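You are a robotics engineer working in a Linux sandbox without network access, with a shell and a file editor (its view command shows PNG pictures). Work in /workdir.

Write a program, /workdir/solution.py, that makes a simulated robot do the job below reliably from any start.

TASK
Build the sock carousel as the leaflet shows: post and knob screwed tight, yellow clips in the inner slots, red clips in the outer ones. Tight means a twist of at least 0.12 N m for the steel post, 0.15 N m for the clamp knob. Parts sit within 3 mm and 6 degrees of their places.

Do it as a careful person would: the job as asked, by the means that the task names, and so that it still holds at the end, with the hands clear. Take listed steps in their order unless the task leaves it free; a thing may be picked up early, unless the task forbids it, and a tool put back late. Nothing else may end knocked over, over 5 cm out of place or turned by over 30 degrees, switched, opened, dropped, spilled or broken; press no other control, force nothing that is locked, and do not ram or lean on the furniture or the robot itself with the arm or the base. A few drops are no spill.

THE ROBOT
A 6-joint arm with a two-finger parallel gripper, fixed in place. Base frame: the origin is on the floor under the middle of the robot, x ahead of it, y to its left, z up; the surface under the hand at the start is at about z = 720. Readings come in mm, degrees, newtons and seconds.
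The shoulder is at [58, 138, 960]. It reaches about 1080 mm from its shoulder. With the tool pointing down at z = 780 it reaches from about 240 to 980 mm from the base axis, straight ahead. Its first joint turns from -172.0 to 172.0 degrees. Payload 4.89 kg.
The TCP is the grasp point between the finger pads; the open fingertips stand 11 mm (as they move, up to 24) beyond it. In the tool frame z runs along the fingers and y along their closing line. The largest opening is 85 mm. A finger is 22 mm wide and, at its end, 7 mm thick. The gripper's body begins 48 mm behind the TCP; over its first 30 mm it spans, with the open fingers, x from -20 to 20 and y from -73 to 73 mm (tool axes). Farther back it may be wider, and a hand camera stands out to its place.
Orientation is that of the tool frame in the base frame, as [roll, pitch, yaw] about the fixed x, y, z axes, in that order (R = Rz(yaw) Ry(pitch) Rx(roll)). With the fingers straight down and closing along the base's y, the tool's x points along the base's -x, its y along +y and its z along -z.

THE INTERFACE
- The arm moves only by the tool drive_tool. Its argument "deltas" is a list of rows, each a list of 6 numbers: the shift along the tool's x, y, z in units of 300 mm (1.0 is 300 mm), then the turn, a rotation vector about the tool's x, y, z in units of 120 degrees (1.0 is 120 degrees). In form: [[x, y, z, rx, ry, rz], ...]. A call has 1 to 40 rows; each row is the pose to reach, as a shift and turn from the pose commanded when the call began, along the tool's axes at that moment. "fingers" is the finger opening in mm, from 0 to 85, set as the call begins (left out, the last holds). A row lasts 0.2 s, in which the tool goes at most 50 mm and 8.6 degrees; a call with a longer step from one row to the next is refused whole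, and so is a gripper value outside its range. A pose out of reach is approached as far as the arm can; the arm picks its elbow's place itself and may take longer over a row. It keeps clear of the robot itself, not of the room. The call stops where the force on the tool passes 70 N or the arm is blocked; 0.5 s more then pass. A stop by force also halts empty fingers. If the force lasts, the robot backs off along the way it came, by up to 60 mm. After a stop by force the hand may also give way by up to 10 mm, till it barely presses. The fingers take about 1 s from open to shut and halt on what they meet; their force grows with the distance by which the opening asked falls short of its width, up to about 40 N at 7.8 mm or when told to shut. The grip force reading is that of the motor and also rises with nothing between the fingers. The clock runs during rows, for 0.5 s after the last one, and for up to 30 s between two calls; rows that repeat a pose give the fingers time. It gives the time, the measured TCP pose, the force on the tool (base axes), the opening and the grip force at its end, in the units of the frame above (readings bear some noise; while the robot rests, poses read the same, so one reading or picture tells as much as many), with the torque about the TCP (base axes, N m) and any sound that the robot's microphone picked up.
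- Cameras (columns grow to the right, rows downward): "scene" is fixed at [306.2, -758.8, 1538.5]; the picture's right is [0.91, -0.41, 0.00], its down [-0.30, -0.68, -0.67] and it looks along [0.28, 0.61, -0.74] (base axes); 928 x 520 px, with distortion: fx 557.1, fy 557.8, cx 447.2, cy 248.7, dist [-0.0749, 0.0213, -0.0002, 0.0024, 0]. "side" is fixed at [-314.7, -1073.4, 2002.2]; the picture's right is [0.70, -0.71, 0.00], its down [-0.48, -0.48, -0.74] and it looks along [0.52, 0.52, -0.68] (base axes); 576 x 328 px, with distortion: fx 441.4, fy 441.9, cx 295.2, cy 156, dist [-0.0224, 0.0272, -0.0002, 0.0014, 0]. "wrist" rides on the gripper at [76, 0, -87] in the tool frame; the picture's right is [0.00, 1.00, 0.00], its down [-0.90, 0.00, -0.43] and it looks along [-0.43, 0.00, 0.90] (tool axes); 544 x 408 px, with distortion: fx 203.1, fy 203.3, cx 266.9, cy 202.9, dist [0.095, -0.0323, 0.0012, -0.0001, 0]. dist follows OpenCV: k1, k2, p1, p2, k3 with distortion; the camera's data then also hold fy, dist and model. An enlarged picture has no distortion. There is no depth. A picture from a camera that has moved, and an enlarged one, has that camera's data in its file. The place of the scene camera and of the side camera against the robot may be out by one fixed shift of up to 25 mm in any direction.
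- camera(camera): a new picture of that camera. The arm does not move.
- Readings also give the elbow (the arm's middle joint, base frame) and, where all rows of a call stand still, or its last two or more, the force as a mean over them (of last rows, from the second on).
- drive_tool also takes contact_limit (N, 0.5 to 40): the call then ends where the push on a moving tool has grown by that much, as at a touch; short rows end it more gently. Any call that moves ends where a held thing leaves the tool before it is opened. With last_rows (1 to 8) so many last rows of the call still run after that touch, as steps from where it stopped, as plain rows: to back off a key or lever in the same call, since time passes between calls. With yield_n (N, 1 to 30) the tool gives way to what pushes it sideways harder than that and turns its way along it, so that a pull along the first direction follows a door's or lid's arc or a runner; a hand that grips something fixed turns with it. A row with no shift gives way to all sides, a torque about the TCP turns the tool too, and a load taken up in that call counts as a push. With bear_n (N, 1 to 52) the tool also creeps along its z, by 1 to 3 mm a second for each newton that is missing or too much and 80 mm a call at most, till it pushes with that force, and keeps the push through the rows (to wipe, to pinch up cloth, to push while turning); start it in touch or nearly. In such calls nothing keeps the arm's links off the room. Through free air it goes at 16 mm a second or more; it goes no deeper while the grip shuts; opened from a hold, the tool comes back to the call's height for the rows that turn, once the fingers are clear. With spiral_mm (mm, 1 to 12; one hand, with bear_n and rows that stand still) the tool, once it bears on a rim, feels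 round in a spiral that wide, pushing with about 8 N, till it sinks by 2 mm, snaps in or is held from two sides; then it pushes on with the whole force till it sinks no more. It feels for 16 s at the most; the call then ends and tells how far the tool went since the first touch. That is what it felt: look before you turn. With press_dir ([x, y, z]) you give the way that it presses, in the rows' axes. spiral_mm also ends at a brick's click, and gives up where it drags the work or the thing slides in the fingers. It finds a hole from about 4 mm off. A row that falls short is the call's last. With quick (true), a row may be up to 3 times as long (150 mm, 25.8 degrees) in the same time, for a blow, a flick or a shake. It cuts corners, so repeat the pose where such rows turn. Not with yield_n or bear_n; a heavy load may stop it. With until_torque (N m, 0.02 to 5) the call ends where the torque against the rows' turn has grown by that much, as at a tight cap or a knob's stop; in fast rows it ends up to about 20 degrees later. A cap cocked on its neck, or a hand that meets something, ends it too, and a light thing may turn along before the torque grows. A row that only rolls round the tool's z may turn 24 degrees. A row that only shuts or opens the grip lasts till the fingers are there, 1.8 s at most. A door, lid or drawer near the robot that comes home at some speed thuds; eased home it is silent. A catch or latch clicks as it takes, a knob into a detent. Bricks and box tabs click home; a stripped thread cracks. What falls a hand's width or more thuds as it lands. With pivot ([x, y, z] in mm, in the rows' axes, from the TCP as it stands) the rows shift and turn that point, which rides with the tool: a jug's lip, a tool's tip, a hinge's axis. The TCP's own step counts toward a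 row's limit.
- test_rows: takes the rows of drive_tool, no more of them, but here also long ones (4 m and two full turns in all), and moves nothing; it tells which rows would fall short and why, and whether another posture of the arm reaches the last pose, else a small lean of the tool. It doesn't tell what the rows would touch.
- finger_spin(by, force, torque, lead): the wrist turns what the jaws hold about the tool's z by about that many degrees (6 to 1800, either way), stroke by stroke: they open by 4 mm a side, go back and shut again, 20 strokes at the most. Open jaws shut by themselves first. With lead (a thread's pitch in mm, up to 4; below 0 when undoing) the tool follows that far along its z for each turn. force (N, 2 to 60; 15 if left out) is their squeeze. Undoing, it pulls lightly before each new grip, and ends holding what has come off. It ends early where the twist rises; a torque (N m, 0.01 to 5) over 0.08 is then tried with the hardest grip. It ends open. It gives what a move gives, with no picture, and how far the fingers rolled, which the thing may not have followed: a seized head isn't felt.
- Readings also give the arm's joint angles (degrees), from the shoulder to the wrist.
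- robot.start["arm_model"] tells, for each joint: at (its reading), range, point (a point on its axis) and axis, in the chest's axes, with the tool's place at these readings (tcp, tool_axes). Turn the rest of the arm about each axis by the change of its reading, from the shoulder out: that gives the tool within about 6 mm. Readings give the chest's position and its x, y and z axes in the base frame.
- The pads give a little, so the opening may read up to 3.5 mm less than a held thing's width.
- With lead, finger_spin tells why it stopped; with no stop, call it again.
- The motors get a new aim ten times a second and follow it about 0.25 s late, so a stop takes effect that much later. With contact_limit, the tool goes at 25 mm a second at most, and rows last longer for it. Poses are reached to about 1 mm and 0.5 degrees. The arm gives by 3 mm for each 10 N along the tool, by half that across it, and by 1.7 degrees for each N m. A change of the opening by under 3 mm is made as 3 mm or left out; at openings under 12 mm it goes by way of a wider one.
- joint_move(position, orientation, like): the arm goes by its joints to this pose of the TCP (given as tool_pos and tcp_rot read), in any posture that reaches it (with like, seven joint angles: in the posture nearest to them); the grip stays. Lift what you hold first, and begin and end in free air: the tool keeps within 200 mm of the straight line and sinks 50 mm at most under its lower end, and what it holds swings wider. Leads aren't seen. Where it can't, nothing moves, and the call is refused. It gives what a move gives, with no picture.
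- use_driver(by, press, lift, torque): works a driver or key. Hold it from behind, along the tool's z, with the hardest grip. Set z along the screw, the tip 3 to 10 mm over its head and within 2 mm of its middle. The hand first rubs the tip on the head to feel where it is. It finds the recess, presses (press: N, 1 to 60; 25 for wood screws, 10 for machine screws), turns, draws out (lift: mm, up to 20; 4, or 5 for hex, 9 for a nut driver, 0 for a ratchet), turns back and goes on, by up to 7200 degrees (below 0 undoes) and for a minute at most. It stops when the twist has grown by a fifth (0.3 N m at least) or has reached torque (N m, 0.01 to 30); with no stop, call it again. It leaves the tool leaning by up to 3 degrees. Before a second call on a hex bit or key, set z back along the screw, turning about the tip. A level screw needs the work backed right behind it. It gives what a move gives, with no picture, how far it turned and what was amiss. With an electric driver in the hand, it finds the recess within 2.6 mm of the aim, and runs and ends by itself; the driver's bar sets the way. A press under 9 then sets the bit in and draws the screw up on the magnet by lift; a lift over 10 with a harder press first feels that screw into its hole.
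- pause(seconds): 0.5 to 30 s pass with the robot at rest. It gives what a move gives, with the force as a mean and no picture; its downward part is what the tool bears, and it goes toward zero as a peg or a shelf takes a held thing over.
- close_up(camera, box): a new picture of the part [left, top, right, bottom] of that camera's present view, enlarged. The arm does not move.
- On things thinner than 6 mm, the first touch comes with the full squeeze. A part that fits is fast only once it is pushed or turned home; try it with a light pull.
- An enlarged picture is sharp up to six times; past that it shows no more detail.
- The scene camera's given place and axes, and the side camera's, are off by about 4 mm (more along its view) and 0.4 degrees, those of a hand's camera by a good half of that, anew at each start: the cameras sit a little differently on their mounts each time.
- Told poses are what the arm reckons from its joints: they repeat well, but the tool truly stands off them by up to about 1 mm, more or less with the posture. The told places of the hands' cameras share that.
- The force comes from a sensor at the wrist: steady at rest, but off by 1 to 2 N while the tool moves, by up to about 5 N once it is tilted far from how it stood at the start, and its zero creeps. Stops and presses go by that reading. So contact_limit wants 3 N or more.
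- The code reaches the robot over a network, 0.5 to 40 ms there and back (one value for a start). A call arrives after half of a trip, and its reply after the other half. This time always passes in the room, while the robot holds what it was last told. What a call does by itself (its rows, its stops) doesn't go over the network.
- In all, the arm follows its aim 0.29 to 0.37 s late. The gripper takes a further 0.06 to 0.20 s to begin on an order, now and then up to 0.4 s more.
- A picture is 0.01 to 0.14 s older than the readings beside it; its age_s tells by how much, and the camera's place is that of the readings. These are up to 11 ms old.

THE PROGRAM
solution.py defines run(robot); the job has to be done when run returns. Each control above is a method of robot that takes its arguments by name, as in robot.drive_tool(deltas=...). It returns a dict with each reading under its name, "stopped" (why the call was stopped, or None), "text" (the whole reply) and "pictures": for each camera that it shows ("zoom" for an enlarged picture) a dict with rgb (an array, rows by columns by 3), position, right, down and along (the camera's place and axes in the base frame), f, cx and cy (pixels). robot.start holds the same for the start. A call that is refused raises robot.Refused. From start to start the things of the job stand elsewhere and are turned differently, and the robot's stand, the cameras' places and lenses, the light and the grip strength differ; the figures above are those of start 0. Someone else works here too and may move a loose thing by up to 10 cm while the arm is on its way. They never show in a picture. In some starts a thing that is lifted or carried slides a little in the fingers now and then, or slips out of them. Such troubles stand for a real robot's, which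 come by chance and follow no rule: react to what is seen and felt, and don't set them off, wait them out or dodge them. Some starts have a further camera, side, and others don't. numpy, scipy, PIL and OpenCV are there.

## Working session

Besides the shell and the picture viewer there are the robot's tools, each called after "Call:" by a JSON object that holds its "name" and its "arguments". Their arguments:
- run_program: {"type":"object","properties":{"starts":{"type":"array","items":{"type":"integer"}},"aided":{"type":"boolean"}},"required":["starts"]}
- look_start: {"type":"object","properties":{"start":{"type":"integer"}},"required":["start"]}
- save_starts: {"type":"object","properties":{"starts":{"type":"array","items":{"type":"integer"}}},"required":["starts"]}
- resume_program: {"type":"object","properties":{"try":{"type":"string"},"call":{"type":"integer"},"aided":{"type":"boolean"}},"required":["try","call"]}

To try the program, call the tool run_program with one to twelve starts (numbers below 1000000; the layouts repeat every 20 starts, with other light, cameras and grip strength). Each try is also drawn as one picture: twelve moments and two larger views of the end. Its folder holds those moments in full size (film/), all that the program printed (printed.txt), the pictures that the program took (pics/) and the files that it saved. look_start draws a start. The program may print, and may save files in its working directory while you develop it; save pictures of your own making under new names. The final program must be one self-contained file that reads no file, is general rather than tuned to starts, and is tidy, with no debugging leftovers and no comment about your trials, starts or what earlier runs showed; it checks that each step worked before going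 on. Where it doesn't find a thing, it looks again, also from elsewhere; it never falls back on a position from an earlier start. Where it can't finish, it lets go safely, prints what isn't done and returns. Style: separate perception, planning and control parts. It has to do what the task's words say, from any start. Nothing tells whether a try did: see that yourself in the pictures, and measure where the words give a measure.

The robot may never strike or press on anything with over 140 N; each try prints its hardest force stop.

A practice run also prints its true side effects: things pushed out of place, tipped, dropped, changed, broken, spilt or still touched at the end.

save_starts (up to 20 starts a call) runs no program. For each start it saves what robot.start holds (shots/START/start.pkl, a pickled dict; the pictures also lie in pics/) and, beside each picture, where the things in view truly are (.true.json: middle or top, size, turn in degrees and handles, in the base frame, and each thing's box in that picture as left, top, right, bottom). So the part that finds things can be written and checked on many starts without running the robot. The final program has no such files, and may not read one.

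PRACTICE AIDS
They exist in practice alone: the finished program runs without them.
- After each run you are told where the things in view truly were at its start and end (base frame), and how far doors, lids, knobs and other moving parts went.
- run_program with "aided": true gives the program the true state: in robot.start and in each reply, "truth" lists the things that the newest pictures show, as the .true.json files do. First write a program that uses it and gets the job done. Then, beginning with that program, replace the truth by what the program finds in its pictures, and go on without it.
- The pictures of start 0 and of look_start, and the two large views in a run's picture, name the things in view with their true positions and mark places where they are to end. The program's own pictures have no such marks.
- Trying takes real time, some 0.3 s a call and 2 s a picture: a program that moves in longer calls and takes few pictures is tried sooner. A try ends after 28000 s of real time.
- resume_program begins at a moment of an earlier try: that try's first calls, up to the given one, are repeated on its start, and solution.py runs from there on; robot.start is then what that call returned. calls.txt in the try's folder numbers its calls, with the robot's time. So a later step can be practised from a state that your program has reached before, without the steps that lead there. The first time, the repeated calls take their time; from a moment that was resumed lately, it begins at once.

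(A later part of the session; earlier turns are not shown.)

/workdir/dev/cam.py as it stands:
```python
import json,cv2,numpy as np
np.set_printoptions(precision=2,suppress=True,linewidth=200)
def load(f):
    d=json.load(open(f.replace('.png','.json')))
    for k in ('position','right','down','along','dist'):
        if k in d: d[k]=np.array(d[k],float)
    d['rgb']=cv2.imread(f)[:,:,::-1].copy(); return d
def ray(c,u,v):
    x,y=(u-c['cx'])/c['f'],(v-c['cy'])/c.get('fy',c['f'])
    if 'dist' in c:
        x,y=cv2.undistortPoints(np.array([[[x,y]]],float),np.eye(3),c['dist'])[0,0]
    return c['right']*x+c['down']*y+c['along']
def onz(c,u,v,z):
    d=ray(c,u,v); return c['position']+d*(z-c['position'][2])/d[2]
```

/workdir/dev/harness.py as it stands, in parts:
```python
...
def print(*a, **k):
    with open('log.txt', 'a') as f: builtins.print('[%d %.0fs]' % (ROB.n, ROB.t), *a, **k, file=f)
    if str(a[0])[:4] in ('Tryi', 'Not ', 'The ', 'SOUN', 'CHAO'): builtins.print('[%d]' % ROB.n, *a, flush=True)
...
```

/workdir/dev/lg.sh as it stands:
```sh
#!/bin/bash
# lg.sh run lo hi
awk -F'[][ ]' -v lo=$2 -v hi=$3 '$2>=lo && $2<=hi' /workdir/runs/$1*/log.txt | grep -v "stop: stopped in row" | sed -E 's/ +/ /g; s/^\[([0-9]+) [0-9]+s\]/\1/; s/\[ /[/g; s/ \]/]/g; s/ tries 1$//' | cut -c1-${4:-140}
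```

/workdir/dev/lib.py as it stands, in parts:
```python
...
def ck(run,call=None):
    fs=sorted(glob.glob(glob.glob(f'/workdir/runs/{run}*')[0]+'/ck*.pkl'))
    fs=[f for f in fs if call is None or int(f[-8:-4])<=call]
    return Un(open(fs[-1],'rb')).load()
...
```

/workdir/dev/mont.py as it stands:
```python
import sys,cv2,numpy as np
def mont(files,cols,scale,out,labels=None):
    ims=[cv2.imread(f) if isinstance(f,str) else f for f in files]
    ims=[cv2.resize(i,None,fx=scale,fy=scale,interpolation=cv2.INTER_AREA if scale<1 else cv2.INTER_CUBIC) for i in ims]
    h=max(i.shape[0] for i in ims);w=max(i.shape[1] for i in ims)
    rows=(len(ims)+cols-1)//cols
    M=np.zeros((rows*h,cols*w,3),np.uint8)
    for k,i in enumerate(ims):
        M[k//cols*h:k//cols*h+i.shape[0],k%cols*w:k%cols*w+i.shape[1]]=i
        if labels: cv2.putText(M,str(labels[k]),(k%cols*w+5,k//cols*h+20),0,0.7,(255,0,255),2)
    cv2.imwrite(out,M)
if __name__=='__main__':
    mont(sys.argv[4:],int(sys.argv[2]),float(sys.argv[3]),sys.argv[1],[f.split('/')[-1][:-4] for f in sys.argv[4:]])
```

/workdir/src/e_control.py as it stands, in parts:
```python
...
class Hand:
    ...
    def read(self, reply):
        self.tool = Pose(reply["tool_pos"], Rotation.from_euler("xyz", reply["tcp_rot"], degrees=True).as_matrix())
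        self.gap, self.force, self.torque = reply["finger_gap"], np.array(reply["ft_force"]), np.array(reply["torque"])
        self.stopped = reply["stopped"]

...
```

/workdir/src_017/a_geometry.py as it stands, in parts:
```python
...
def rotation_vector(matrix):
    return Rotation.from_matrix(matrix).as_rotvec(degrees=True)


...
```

View /tmp/v/a.png

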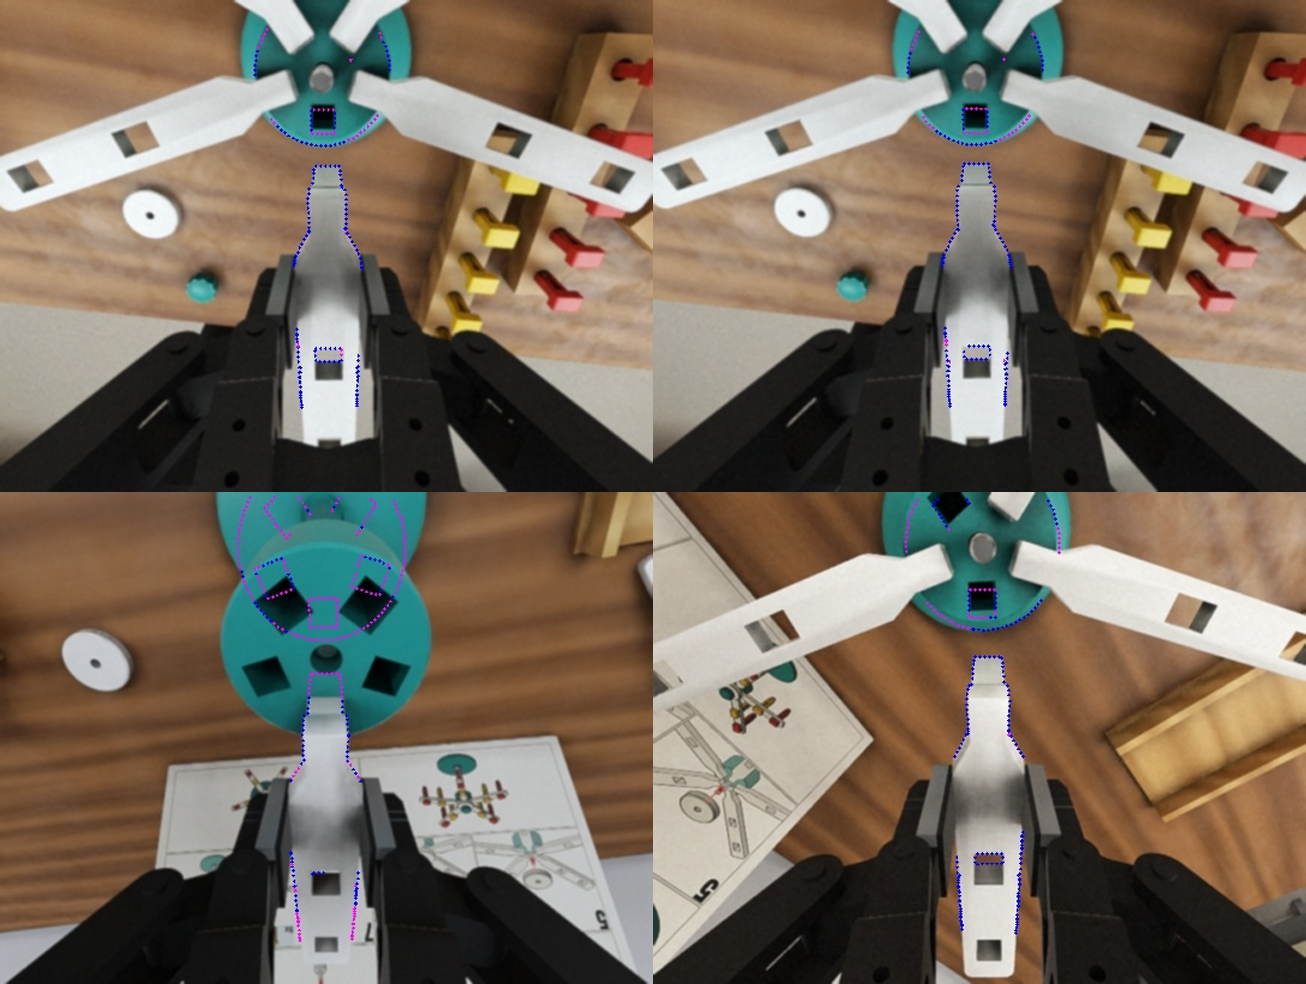

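```bash
cd /workdir && dev/lg.sh 021_start77 95 137 170 | head -30;  dev/lg.sh 021_start77 163 180 170 | head -12
```

```text
96 held hub sup 0.99 n463 shift [0.1 0.5 -0.8] turn [0.5 0. 0.]
98 held hub sup 0.99 n424 shift [-0.4 0.1 -0.2] turn [0.1 0. 0.]
98 fitted post's top sup 0.90 n38 shift [-0.2 -0.1 0.] turn [0. -0. 0.]
100 move err [0.02 0.33 2.1] F [-0.2 -0.5 4.7] gap 57.7
103 fitted hub sup 0.99 n433 shift [0.7 0.9 0.6] turn [0.1 -0.1 -0.1]
104 find_turn True -0.1
104 STEP fit the arm
104 route arm [757.3 117.4 758.] yaw -49.1 tilt 10.7 cost 0.3 at [32. 0. 11.] lean 6/5 j6 44/0 open 38 1.5s
106 loose arm sup 0.98 n309 shift [0.2 0.5 0.1] turn [0.3 -0. -0.2]
108 anyhow arm sup 0.97 n559 shift [0.3 -0.2 -1.] turn [-0.1 -0.6 -0.1] tries 17
110 move err [-0.41 -0.51 -0.18] F [0.3 -1.1 -0.2] gap 37.7
113 held arm sup 0.94 n202 shift [0.6 1. 0.2] turn [0.4 0.5 -0.]
115 held arm sup 0.95 n124 shift [0.2 -0.6 -0.] turn [-0.1 -0.2 0.]
115 fitted hub sup 0.91 n178 shift [0.4 0.2 0.] turn [-0.2 0.4 0.1]
117 move err [0.73 -0.17 28.21] F [-0.2 0.3 0.6] gap 24.1
121 held arm sup 0.91 n124 shift [0.2 0. 0.2] turn [-0. 0.2 -0.1]
121 fitted hub sup 0.90 n174 shift [0.4 -0.3 0.] turn [0.1 0.3 0.2]
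123 move err [0.52 0.46 29.67] F [0.1 -0.7 -0.2] gap 24.1
125 SPIRAL [-2.6 -3.1 -29.] [0.8 -1.2 6.4] time_s: 262.1 tool_pos: [736.9, -14.6, 914.7] tcp_rot: [-179.8, 3.5, 167.0] ft_force: [0.8, -1.2, 6.4] mean force: [-1.16, 0.35
126 held arm sup 0.80 n115 shift [-0.3 -0. -1.7] turn [0.5 2.1 0.]
129 held arm sup 0.88 n128 shift [-0.5 0.4 0.3] turn [0. -0.1 0.]
129 fitted hub sup 0.89 n164 shift [-2.9 -1. -0.2] turn [0.4 -1. 0.6]
131 move err [0.06 0.33 27.8] F [0. -0.2 -0.8] gap 24.1
133 SPIRAL [2. -3.3 -27.8] [-7.3 3.1 7.8] time_s: 287.3 tool_pos: [737.7, -15.7, 914.4] tcp_rot: [179.6, 7.2, 167.2] ft_force: [-7.3, 3.1, 7.8] mean force: [-2.0, 0.86, 7
134 held arm sup 0.73 n120 shift [-0.2 -0.4 -1.1] turn [0.7 2.8 -0.1] tries 37
137 held arm sup 0.65 n126 shift [-0.3 0.4 -0.8] turn [0.3 1.6 0.1] tries 37
137 UNSEEN hub sup 0.20 n187 shift [0.6 -0.3 0.1] turn [0.1 0.3 1.8] tries 7
137 Trying again, since the hub is not where it was.
163 held arm sup 0.86 n120 shift [-0.9 -0.1 0.3] turn [0.2 0.8 -0.]
163 fitted hub sup 0.93 n179 shift [-1.3 -0.5 -0.1] turn [-0.1 -0.1 0.1]
165 move err [-0.14 -0.77 3.81] F [-0.2 0.2 1.2] gap 24.1
167 held arm sup 0.79 n142 shift [-1. 0.4 -1.1] turn [0.1 2.1 0.1] tries 37
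170 fitted arm sup 0.73 n309 shift [0.8 -2. -0.9] turn [0. -0.2 -1.2]
170 STEP fit the arm
170 route arm [566.6 341.2 761.8] yaw -91.5 tilt 0.6 cost 1.8 at [33. 0. 16.] lean 1/0 j6 109/64 open 38 0.1s
172 loose arm sup 0.98 n314 shift [1. 0.2 -0.4] turn [-0.1 -0.2 -0.1]
174 anyhow arm sup 0.95 n574 shift [0.1 -0.3 -0.4] turn [-0.2 -0.4 -0.] tries 17
176 move err [-0.11 0.09 -0.02] F [0.5 0.1 0.4] gap 38.9
179 held arm sup 0.94 n200 shift [1.2 0.1 -0.1] turn [0.5 -0.1 -0.1]
```

```bash
cd /workdir && python3 - <<'EOF'
exec(open('/workdir/dev/lib.py').read())
for r in ('021_start77','021_start76','021_start68','021_start66','021_start63','020_start50'):
    j=ck(r,200); c=j.hand.lens.correction; print(r,c.p,rotation_vector(c.R),j.world.level)
fs=[glob.glob(f'/workdir/runs/021_start77/o{c:04d}_*.jpg')[0] for c in (113,115,121,126)]
mont(fs,2,1.3,'/tmp/v/a.png')
EOF
```

```text
021_start77 [ 0.51 -0.91  2.34] [-0.22  0.17  0.13] 719.9885174173004
021_start76 [-1.75 -1.06  0.13] [ 0.08 -0.02 -0.  ] 719.4665522925499
021_start68 [ 0.45  0.27 -4.05] [-0.03  0.17  0.08] 718.8447726369509
021_start66 [ 0.87  0.6  -0.25] [-0.04 -0.   -0.03] 718.4610317827493
021_start63 [ 0.55  2.72 -1.38] [-0.08 -0.   -0.04] 718.9487261672425
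020_start50 [-0.03  0.95  3.71] [0.14 0.13 0.13] 719.0529784734543
```

View /tmp/v/a.png

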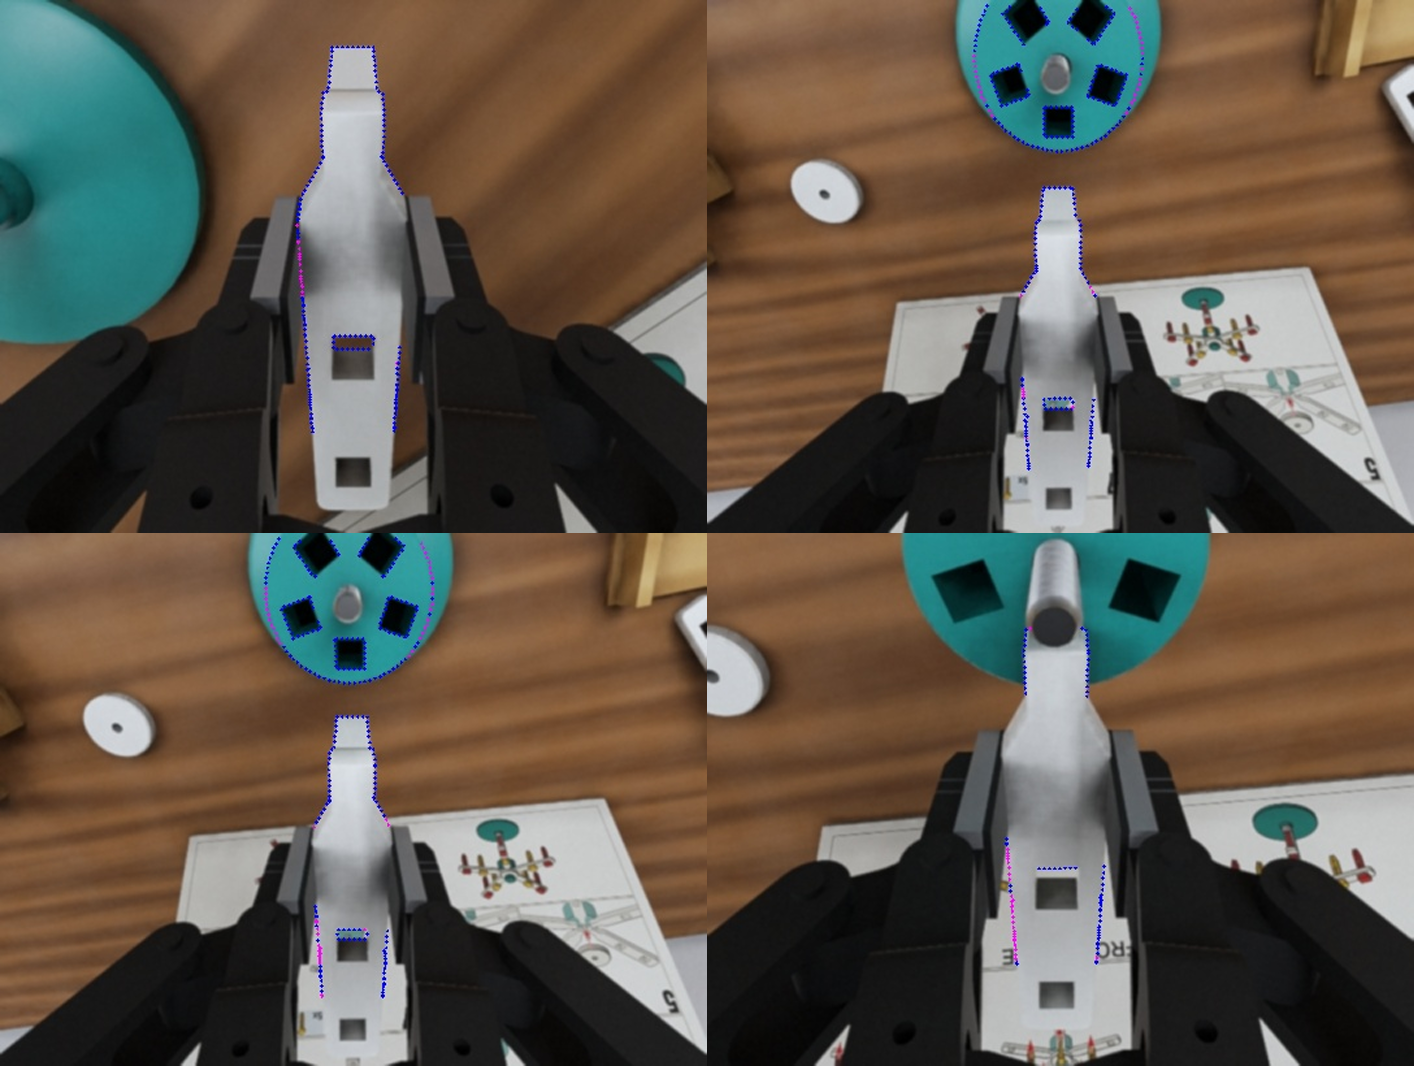

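```bash
cd /workdir && ls . src dev exp && wc -l src/* && cat build.sh && cat src/a_geometry* src/b_parts*
```

```text
.:
__pycache__
build.sh
dev
exp
pics
runs
shots
solution.py
src
src_017
start0

dev:
a1.png
a2.png
a3.png
a4.png
a5.png
a6.png
cam.py
corr17.npy
ed.py
fit0.py
g_arm.py
g_fix.py
g_hub.py
g_hub2.py
g_rest.py
harness.py
lg.sh
lib.py
m1.png
m2.png
mont.py
ortho0.py
ov.py
t.png
t_dims.py
t_plan.py
t_stock.py
t_survey.py
weak.py

exp:
base.py
chaos1.py
inhand.py
knob.py
lvl.py
slip.py
survey.py

src:
a_geometry.py
b_parts.py
c_perception.py
d_planning.py
e_control.py
f_scout.py
g_job.py
   173 src/a_geometry.py
   164 src/b_parts.py
   435 src/c_perception.py
   496 src/d_planning.py
   175 src/e_control.py
   264 src/f_scout.py
   317 src/g_job.py
  2024 total
#!/bin/bash
# build.sh final | build.sh dev [resume.pkl] [stop-text] [experiment.py]
cd /workdir
if [ "$1" = final ]; then cat src/*.py > solution.py
else { cat src/*.py dev/harness.py; echo "RESUME='${2:+/workdir/$2}'; STOP='$3'; EXPERIMENT=None"; [ -n "$4" ] && cat "$4"; } > solution.py; fi
python3 -m py_compile solution.py && wc -l solution.py
"""Builds the sock carousel: post, hub, five arms, cover, knob, yellow clips, red clips.

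Parts: geometry and part models, perception, planning, control, and the job itself.
Lengths are in mm, angles in degrees, forces in N.
"""
import collections
import contextlib
import functools
import itertools

import cv2
import numpy as np
from scipy import ndimage
from scipy.spatial import ConvexHull, cKDTree
from scipy.spatial.transform import Rotation

# ======================================================================================
# Geometry
# ======================================================================================
X, Y, Z = np.eye(3)


def unit(v):
    return np.asarray(v, float) / max(np.linalg.norm(v), 1e-9)


def wrap(angle, period=360.0):
    return (angle + period / 2) % period - period / 2


def bearing(v):
    return float(np.degrees(np.arctan2(v[1], v[0])))


def heading(angle):
    return np.array([np.cos(np.radians(angle)), np.sin(np.radians(angle)), 0.0])


def angle_between(a, b):
    return float(np.degrees(np.arccos(np.clip(unit(a) @ unit(b), -1, 1))))


def rotation(vector):
    return cv2.Rodrigues(np.radians(np.asarray(vector, float)))[0]


def rotation_vector(matrix):
    return Rotation.from_matrix(matrix).as_rotvec(degrees=True)


class Pose:
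    """A rigid transform."""

    def __init__(self, p=(0, 0, 0), R=None):
        self.p = np.array(p, float)
        self.R = np.eye(3) if R is None else np.array(R, float)

    def __matmul__(self, other):
        return Pose(self.R @ other.p + self.p, self.R @ other.R)

    def __call__(self, points):
        return np.asarray(points, float) @ self.R.T + self.p

    def inv(self):
        return Pose(-self.R.T @ self.p, self.R.T)

    def shifted(self, shift):
        return Pose(self.p + shift, self.R)

    def turned(self, vector, about=None):
        """Turned by a rotation vector in the outer frame, about a point (its own origin by default)."""
        about, turn = self.p if about is None else np.asarray(about, float), rotation(vector)
        return Pose(about + turn @ (self.p - about), turn @ self.R)

    def towards(self, other, share):
        turn = rotation(share * rotation_vector(other.R @ self.R.T))
        return Pose(self.p + share * (other.p - self.p), turn @ self.R)

    def apart(self, other):
        """Distance and angle to another pose."""
        return np.linalg.norm(other.p - self.p), np.linalg.norm(rotation_vector(other.R @ self.R.T))

    @property
    def yaw(self):
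        return bearing(self.R[:, 0])

    @property
    def tilt(self):
        return angle_between(self.R[:, 2], Z)


def upright(p, yaw=0.0):
    return Pose(p, rotation(yaw * Z))


def twist(q):
    return Pose(q[:3], rotation(q[3:6]))


def axes_from(z, y):
    """Right-handed axes with the given z and a y as near as can be to the given one."""
    z = unit(z)
    x = unit(np.cross(y, z))
    return np.column_stack([x, np.cross(z, x), z])


def pointing_down(yaw):
    """Tool axes with the fingers down and the hand camera looking towards the bearing yaw."""
    return rotation(yaw * Z) @ np.diag([-1.0, 1.0, -1.0])


def circle(radius, count=32):
    a = np.linspace(0, 2 * np.pi, count, endpoint=False)
    return radius * np.column_stack([np.cos(a), np.sin(a)])


def rectangle(x0, x1, y0, y1):
    return np.array([[x0, y0], [x1, y0], [x1, y1], [x0, y1]], float)


def rounded(x0, x1, y0, y1, radius):
    a = np.radians([[180], [270], [0], [90]] + np.linspace(0, 90, 4))
    corners = rectangle(x0 + radius, x1 - radius, y0 + radius, y1 - radius)
    return (corners[:, None] + radius * np.stack([np.cos(a), np.sin(a)], -1)).reshape(-1, 2)


def layers(*levels):
    """The corners of a convex solid, from pairs of an outline and its height."""
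    return np.vstack([np.column_stack([outline, np.full(len(outline), z)]) for outline, z in levels])


def box(x0, x1, y0, y1, z0, z1):
    return layers((rectangle(x0, x1, y0, y1), z0), (rectangle(x0, x1, y0, y1), z1))


def lathe(*profile, count=32):
    return layers(*[(circle(radius, count), z) for radius, z in profile])


def ramp(values, low, high):
    """0 at low, 1 at high, linear between."""
    return np.clip((values - low) / (high - low), 0, 1)


def surface(solid, spacing):
    """Points spread over the faces of a convex solid."""
    points = [solid]
    for a, b, c in solid[ConvexHull(solid).simplices]:
        steps = int(2 * max(np.linalg.norm([b - a, c - a, c - b], axis=1)) / spacing) + 1
        u, v = np.mgrid[:steps + 1, :steps + 1].reshape(2, -1) / steps
        points.append((a + np.outer(u, b - a) + np.outer(v, c - a))[u + v < 1.0001])
    points = np.vstack(points)
    return points[np.unique(np.round(points / spacing), axis=0, return_index=True)[1]]


def box_distance(points, boxes):
    """The least distance from any of the points to any box (rows of low and high corners); below 0 inside."""
    if not len(points):
        return np.inf
    beyond = np.maximum(boxes[:, None, 0] - points, points - boxes[:, None, 1])
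    return float((np.linalg.norm(np.maximum(beyond, 0), axis=2) + np.minimum(beyond.max(2), 0)).min())


def behind(eye, points, boxes):
    """Which points are hidden from an eye by any of the boxes."""
    crossings = (boxes[:, :, None] - eye) / (points - eye + 1e-6)
    enter, leave = crossings.min(1).max(2), crossings.max(1).min(2)
    return ((enter < leave) & (enter < 1) & (leave > 0)).any(0)


def segment_distance(points, a, b):
    share = np.clip((points - a) @ (b - a) / ((b - a) @ (b - a)), 0, 1)
    return np.linalg.norm(points - a - np.outer(share, b - a), axis=1)


# ======================================================================================
# Models of the parts, the things around them, and the hand
# ======================================================================================
TABLE_HEIGHT = 720.0
THREAD_LEAD = 1.25
POST_SEAT, HUB_SEAT, COVER_SEAT, KNOB_SEAT = 24.0, 144.0, 186.0, 196.0     # above the foot's underside
SHAFT_LENGTH, POST_LENGTH = 120.0, 184.0
IN_STAND, IN_RACK = Pose(5 * Z), Pose(70 * Z)                               # how the post and the clips are laid out
RACK_TOP = 34.0                                                             # what is lower is hidden in the rack
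INNER_SLOT, OUTER_SLOT = 67.0, 122.0                                        # along an arm, from its peg
POCKETS = [upright(18 * heading(72 * k) + 42 * Z, 72 * k) for k in range(5)]   # the arms' poses on the hub
CAROUSEL_RADIUS = 165.0
PALM = -47.0
HAND_CAMERA = Pose((76, 0, -87), axes_from((-0.4315, 0, 0.9021), (-0.9021, 0, -0.4315)))


def finger_tip(gap):
    """How far the fingertips stand beyond the TCP at this opening."""
    return np.sqrt(57.5 ** 2 - (gap / 2 - 5.7) ** 2) - 33


def finger_boxes(gap):
    half, tip = gap / 2, finger_tip(gap)
    right = np.array([[(-11, half, tip - 8), (11, half + 7.5, tip)],
                      [(-11, half, tip - 40), (11, half + 13.5, tip - 7)],
                      [(-14, half + 2, tip - 58), (14, half + 24, tip - 38)],
                      [(-19, half + 12, tip - 70), (19, half + 33, tip - 44)]])
    left = right.copy()
    left[:, :, 1] = -right[:, ::-1, 1]
    return np.vstack([right, left])


BODY_BOXES = np.array([[(-20, -66, -95), (20, 66, PALM - 1)],
                       [(-40, -40, -150), (40, 40, -72)],
                       [(-57, -20, -128), (-38, 20, -84)],
                       [(30, -20, -128), (104, 20, -76)]], float)


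def behind_hand(points, gap):
    """Which points (in the tool's frame) the hand hides from its own camera."""
    return behind(HAND_CAMERA.p, points, np.vstack([finger_boxes(gap), BODY_BOXES[:1]]) + [[-1.0], [1.0]])


class Shape:
    """A kind of thing: its colour, convex solids, the rims of its blind holes, and how it can rest.

    period is the turn about its own z that leaves it the same (0 for a round thing), trials the turns that
    look alike from afar; rests are rotation vectors from upright, the usual one first.
    """

    def __init__(self, name, colour, solids, rims=(), period=0, trials=(0,), rests=((0, 0, 0),), spacing=4.0):
        self.name, self.colour, self.solids, self.rims = name, colour, solids, rims
        self.period, self.trials, self.spacing, self.is_round = period, trials, spacing, period < 90
        self.corners = np.vstack(solids)
        self.centre = (self.corners.min(0) + self.corners.max(0)) / 2
        self.radius = np.linalg.norm(self.corners - self.centre, axis=1).max()
        self.boxes = np.array([(solid.min(0), solid.max(0)) for solid in solids])
        self.rests = [self.resting(rotation(vector)) for vector in rests]

    def cloud(self):
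        return np.vstack([surface(solid, self.spacing) for solid in self.solids])

    def resting(self, R):
        """Its pose with these axes when it lies on z = 0 with its middle over the origin."""
        middle = R @ self.centre
        return Pose((-middle[0], -middle[1], -(self.corners @ R[2]).min()), R)


def slab(outline, z0, z1, edge):
    """A convex outline drawn out from z0 to z1, with chamfers of the given size."""
    low, high = outline.min(0), outline.max(0)
    inner = (low + high) / 2 + (outline - (low + high) / 2) * (1 - 2 * edge / (high - low))
    return layers((inner, z0), (outline, z0 + edge), (outline, z1 - edge), (inner, z1))


def arm_solids():
    def piece(*outline):
        return slab(np.array(outline, float), -10, 0, 0.4)

    end = rounded(130.65, 146, -12, 12, 5)[4:12]
    bar = np.array([(22, 5.65), (141, 5.65), (141, 12), (22, 12)])
    return [piece((-5, -6), (12, -6), (12, 6), (-5, 6)),
            piece((10, -6), (22, -12), (58.35, -12), (58.35, 12), (22, 12), (10, 6)),
            piece(*rectangle(75.65, 113.35, -12, 12)), piece((130.65, -12), *end, (130.65, 12)),
            piece(*bar), piece(*bar * (1, -1)),
            layers((rectangle(-5, 5, -5, 5), -9), (rectangle(-5, 5, -5, 5), -35), (rectangle(-4, 4, -4, 4), -36))]


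def clip_shape(colour):
    head = slab(rounded(-12.9, 12.9, -8.9, 8.9, 2), 0, 12, 1.35)
    body = layers((rectangle(-8, 8, -5, 5), 1), (rectangle(-8, 8, -5, 5), -54), (rectangle(-4, 4, -5, 5), -64))
    shape = Shape(colour + " clip", colour, [head, body], period=180, trials=(0, 45, 90, 135), rests=CLIP_RESTS)
    shape.rests.insert(0, IN_RACK)
    return shape


ON_SIDE, OVER, CLIP_RESTS = (90, 0, 0), (180, 0, 0), [(86.5, 0, 0), (0, 85, 0)]
MIRROR = "mirror"       # no colour of its own
FOOT = Shape("foot", "teal", [lathe((72, 0), (72, 11), (70, 13), count=64), lathe((15, 12), (14, 24))])
POST = Shape("post", MIRROR, [lathe((11, 0), (11, SHAFT_LENGTH), count=24),
                              lathe((4, SHAFT_LENGTH), (4, POST_LENGTH - 1), (3, POST_LENGTH), count=16)],
             [layers((circle(11, 24), SHAFT_LENGTH))], rests=[ON_SIDE])
POST_TOP = Shape("post's top", "white", [lathe((11, SHAFT_LENGTH - 0.5), (11, SHAFT_LENGTH), count=24),
                                         POST.solids[1]])
POST_GLEAM = Shape("lying post's bright stripe", "grey", [solid * (0.72, 0.72, 1) for solid in POST.solids])
POST_TOP.rests, POST_GLEAM.rests = [Pose()], POST.rests
HUB = Shape("hub", "teal", [slab(circle(29, 48), 0, 32, 1)],
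            [pocket(layers((rectangle(-5.35, 5.35, -5.35, 5.35), -10))) for pocket in POCKETS]
            + [layers((circle(4.55, 12), 32))], period=72, trials=(0, 18, 36, 54), rests=[(0, 0, 0), OVER, ON_SIDE])
ARM = Shape("arm", "white", arm_solids(), period=360, trials=(0, 180),
            rests=[(0, 10.4, 0), OVER, ON_SIDE, (-90, 0, 0)])
COVER = Shape("cover", "white", [slab(circle(28, 48), 0, 10, 1)], [layers((circle(4.55, 12), 10))])
KNOB = Shape("knob", "teal", [lathe((15.6, 4), (15.6, 17.5), (11, 20.5), (4, 22)), lathe((10, 0), (10, 4))]
             + [lathe((3.7, 3.5), (3.7, 17.2), count=10) + 13.5 * heading(36 * k) for k in range(10)],
             period=36, trials=(0, 18), rests=[(0, 0, 0), OVER, ON_SIDE])
YELLOW_CLIP, RED_CLIP = clip_shape("yellow"), clip_shape("red")
TRAY = Shape("tray", "wood", [box(-135, 135, -57, 57, 0, 4), box(-135, 135, 53, 61, 0, 30),
                              box(-135, 135, -61, -53, 0, 30)], period=180)
RACK = Shape("rack", "wood", [box(-125, 125, -22.5, 22.5, 0, 32)], period=180, spacing=6)
STAND = Shape("stand", "wood", [box(-35, 35, -35, 35, 0, 28)], period=90, spacing=6)
LEAFLET = Shape("leaflet", "white", [layers((rectangle(0, 195, -215, 215), 0), (rectangle(144, 150, -215, 215), 272))],
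                spacing=10)
LEAFLET_SHADE = Shape("ground behind the leaflet", "white", [layers((rectangle(0, 1, -215, 215), 0),
                                                                    (rectangle(700, 701, -480, 480), 1))])
CROWN = Shape("room that the arms will take", "white", [lathe((CAROUSEL_RADIUS, 172), (CAROUSEL_RADIUS, COVER_SEAT))],
              spacing=8)
PARTS = {POST: 1, HUB: 1, ARM: 5, COVER: 1, KNOB: 1, YELLOW_CLIP: 5, RED_CLIP: 5}      # in the leaflet's order
CLIP_SLOTS = {YELLOW_CLIP: INNER_SLOT, RED_CLIP: OUTER_SLOT}
FIXTURES = {TRAY: 1, RACK: 2, STAND: 1}


class Thing:
    """One thing in the room, where it is believed to be."""

    def __init__(self, shape, pose):
        self.shape, self.pose, self.fitted = shape, pose, False

    @property
    def middle(self):
        return self.pose(self.shape.centre)

    @property
    def top(self):
        return self.pose(self.shape.corners)[:, 2].max()

    @property
    def cloud(self):
        return self.pose(self.shape.cloud)

    @property
    def look(self):
        """The shape by which it is recognised from above."""
        return self.shape if self.shape is not POST else POST_TOP if self.pose.tilt < 30 else POST_GLEAM

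    @property
    def marks(self):
        return self.pose(self.look.corners)

    def hides(self, eye, points):
        """Which points lie behind it, seen from an eye."""
        return behind(self.pose.inv()(eye), self.pose.inv()(points), self.shape.boxes)
```

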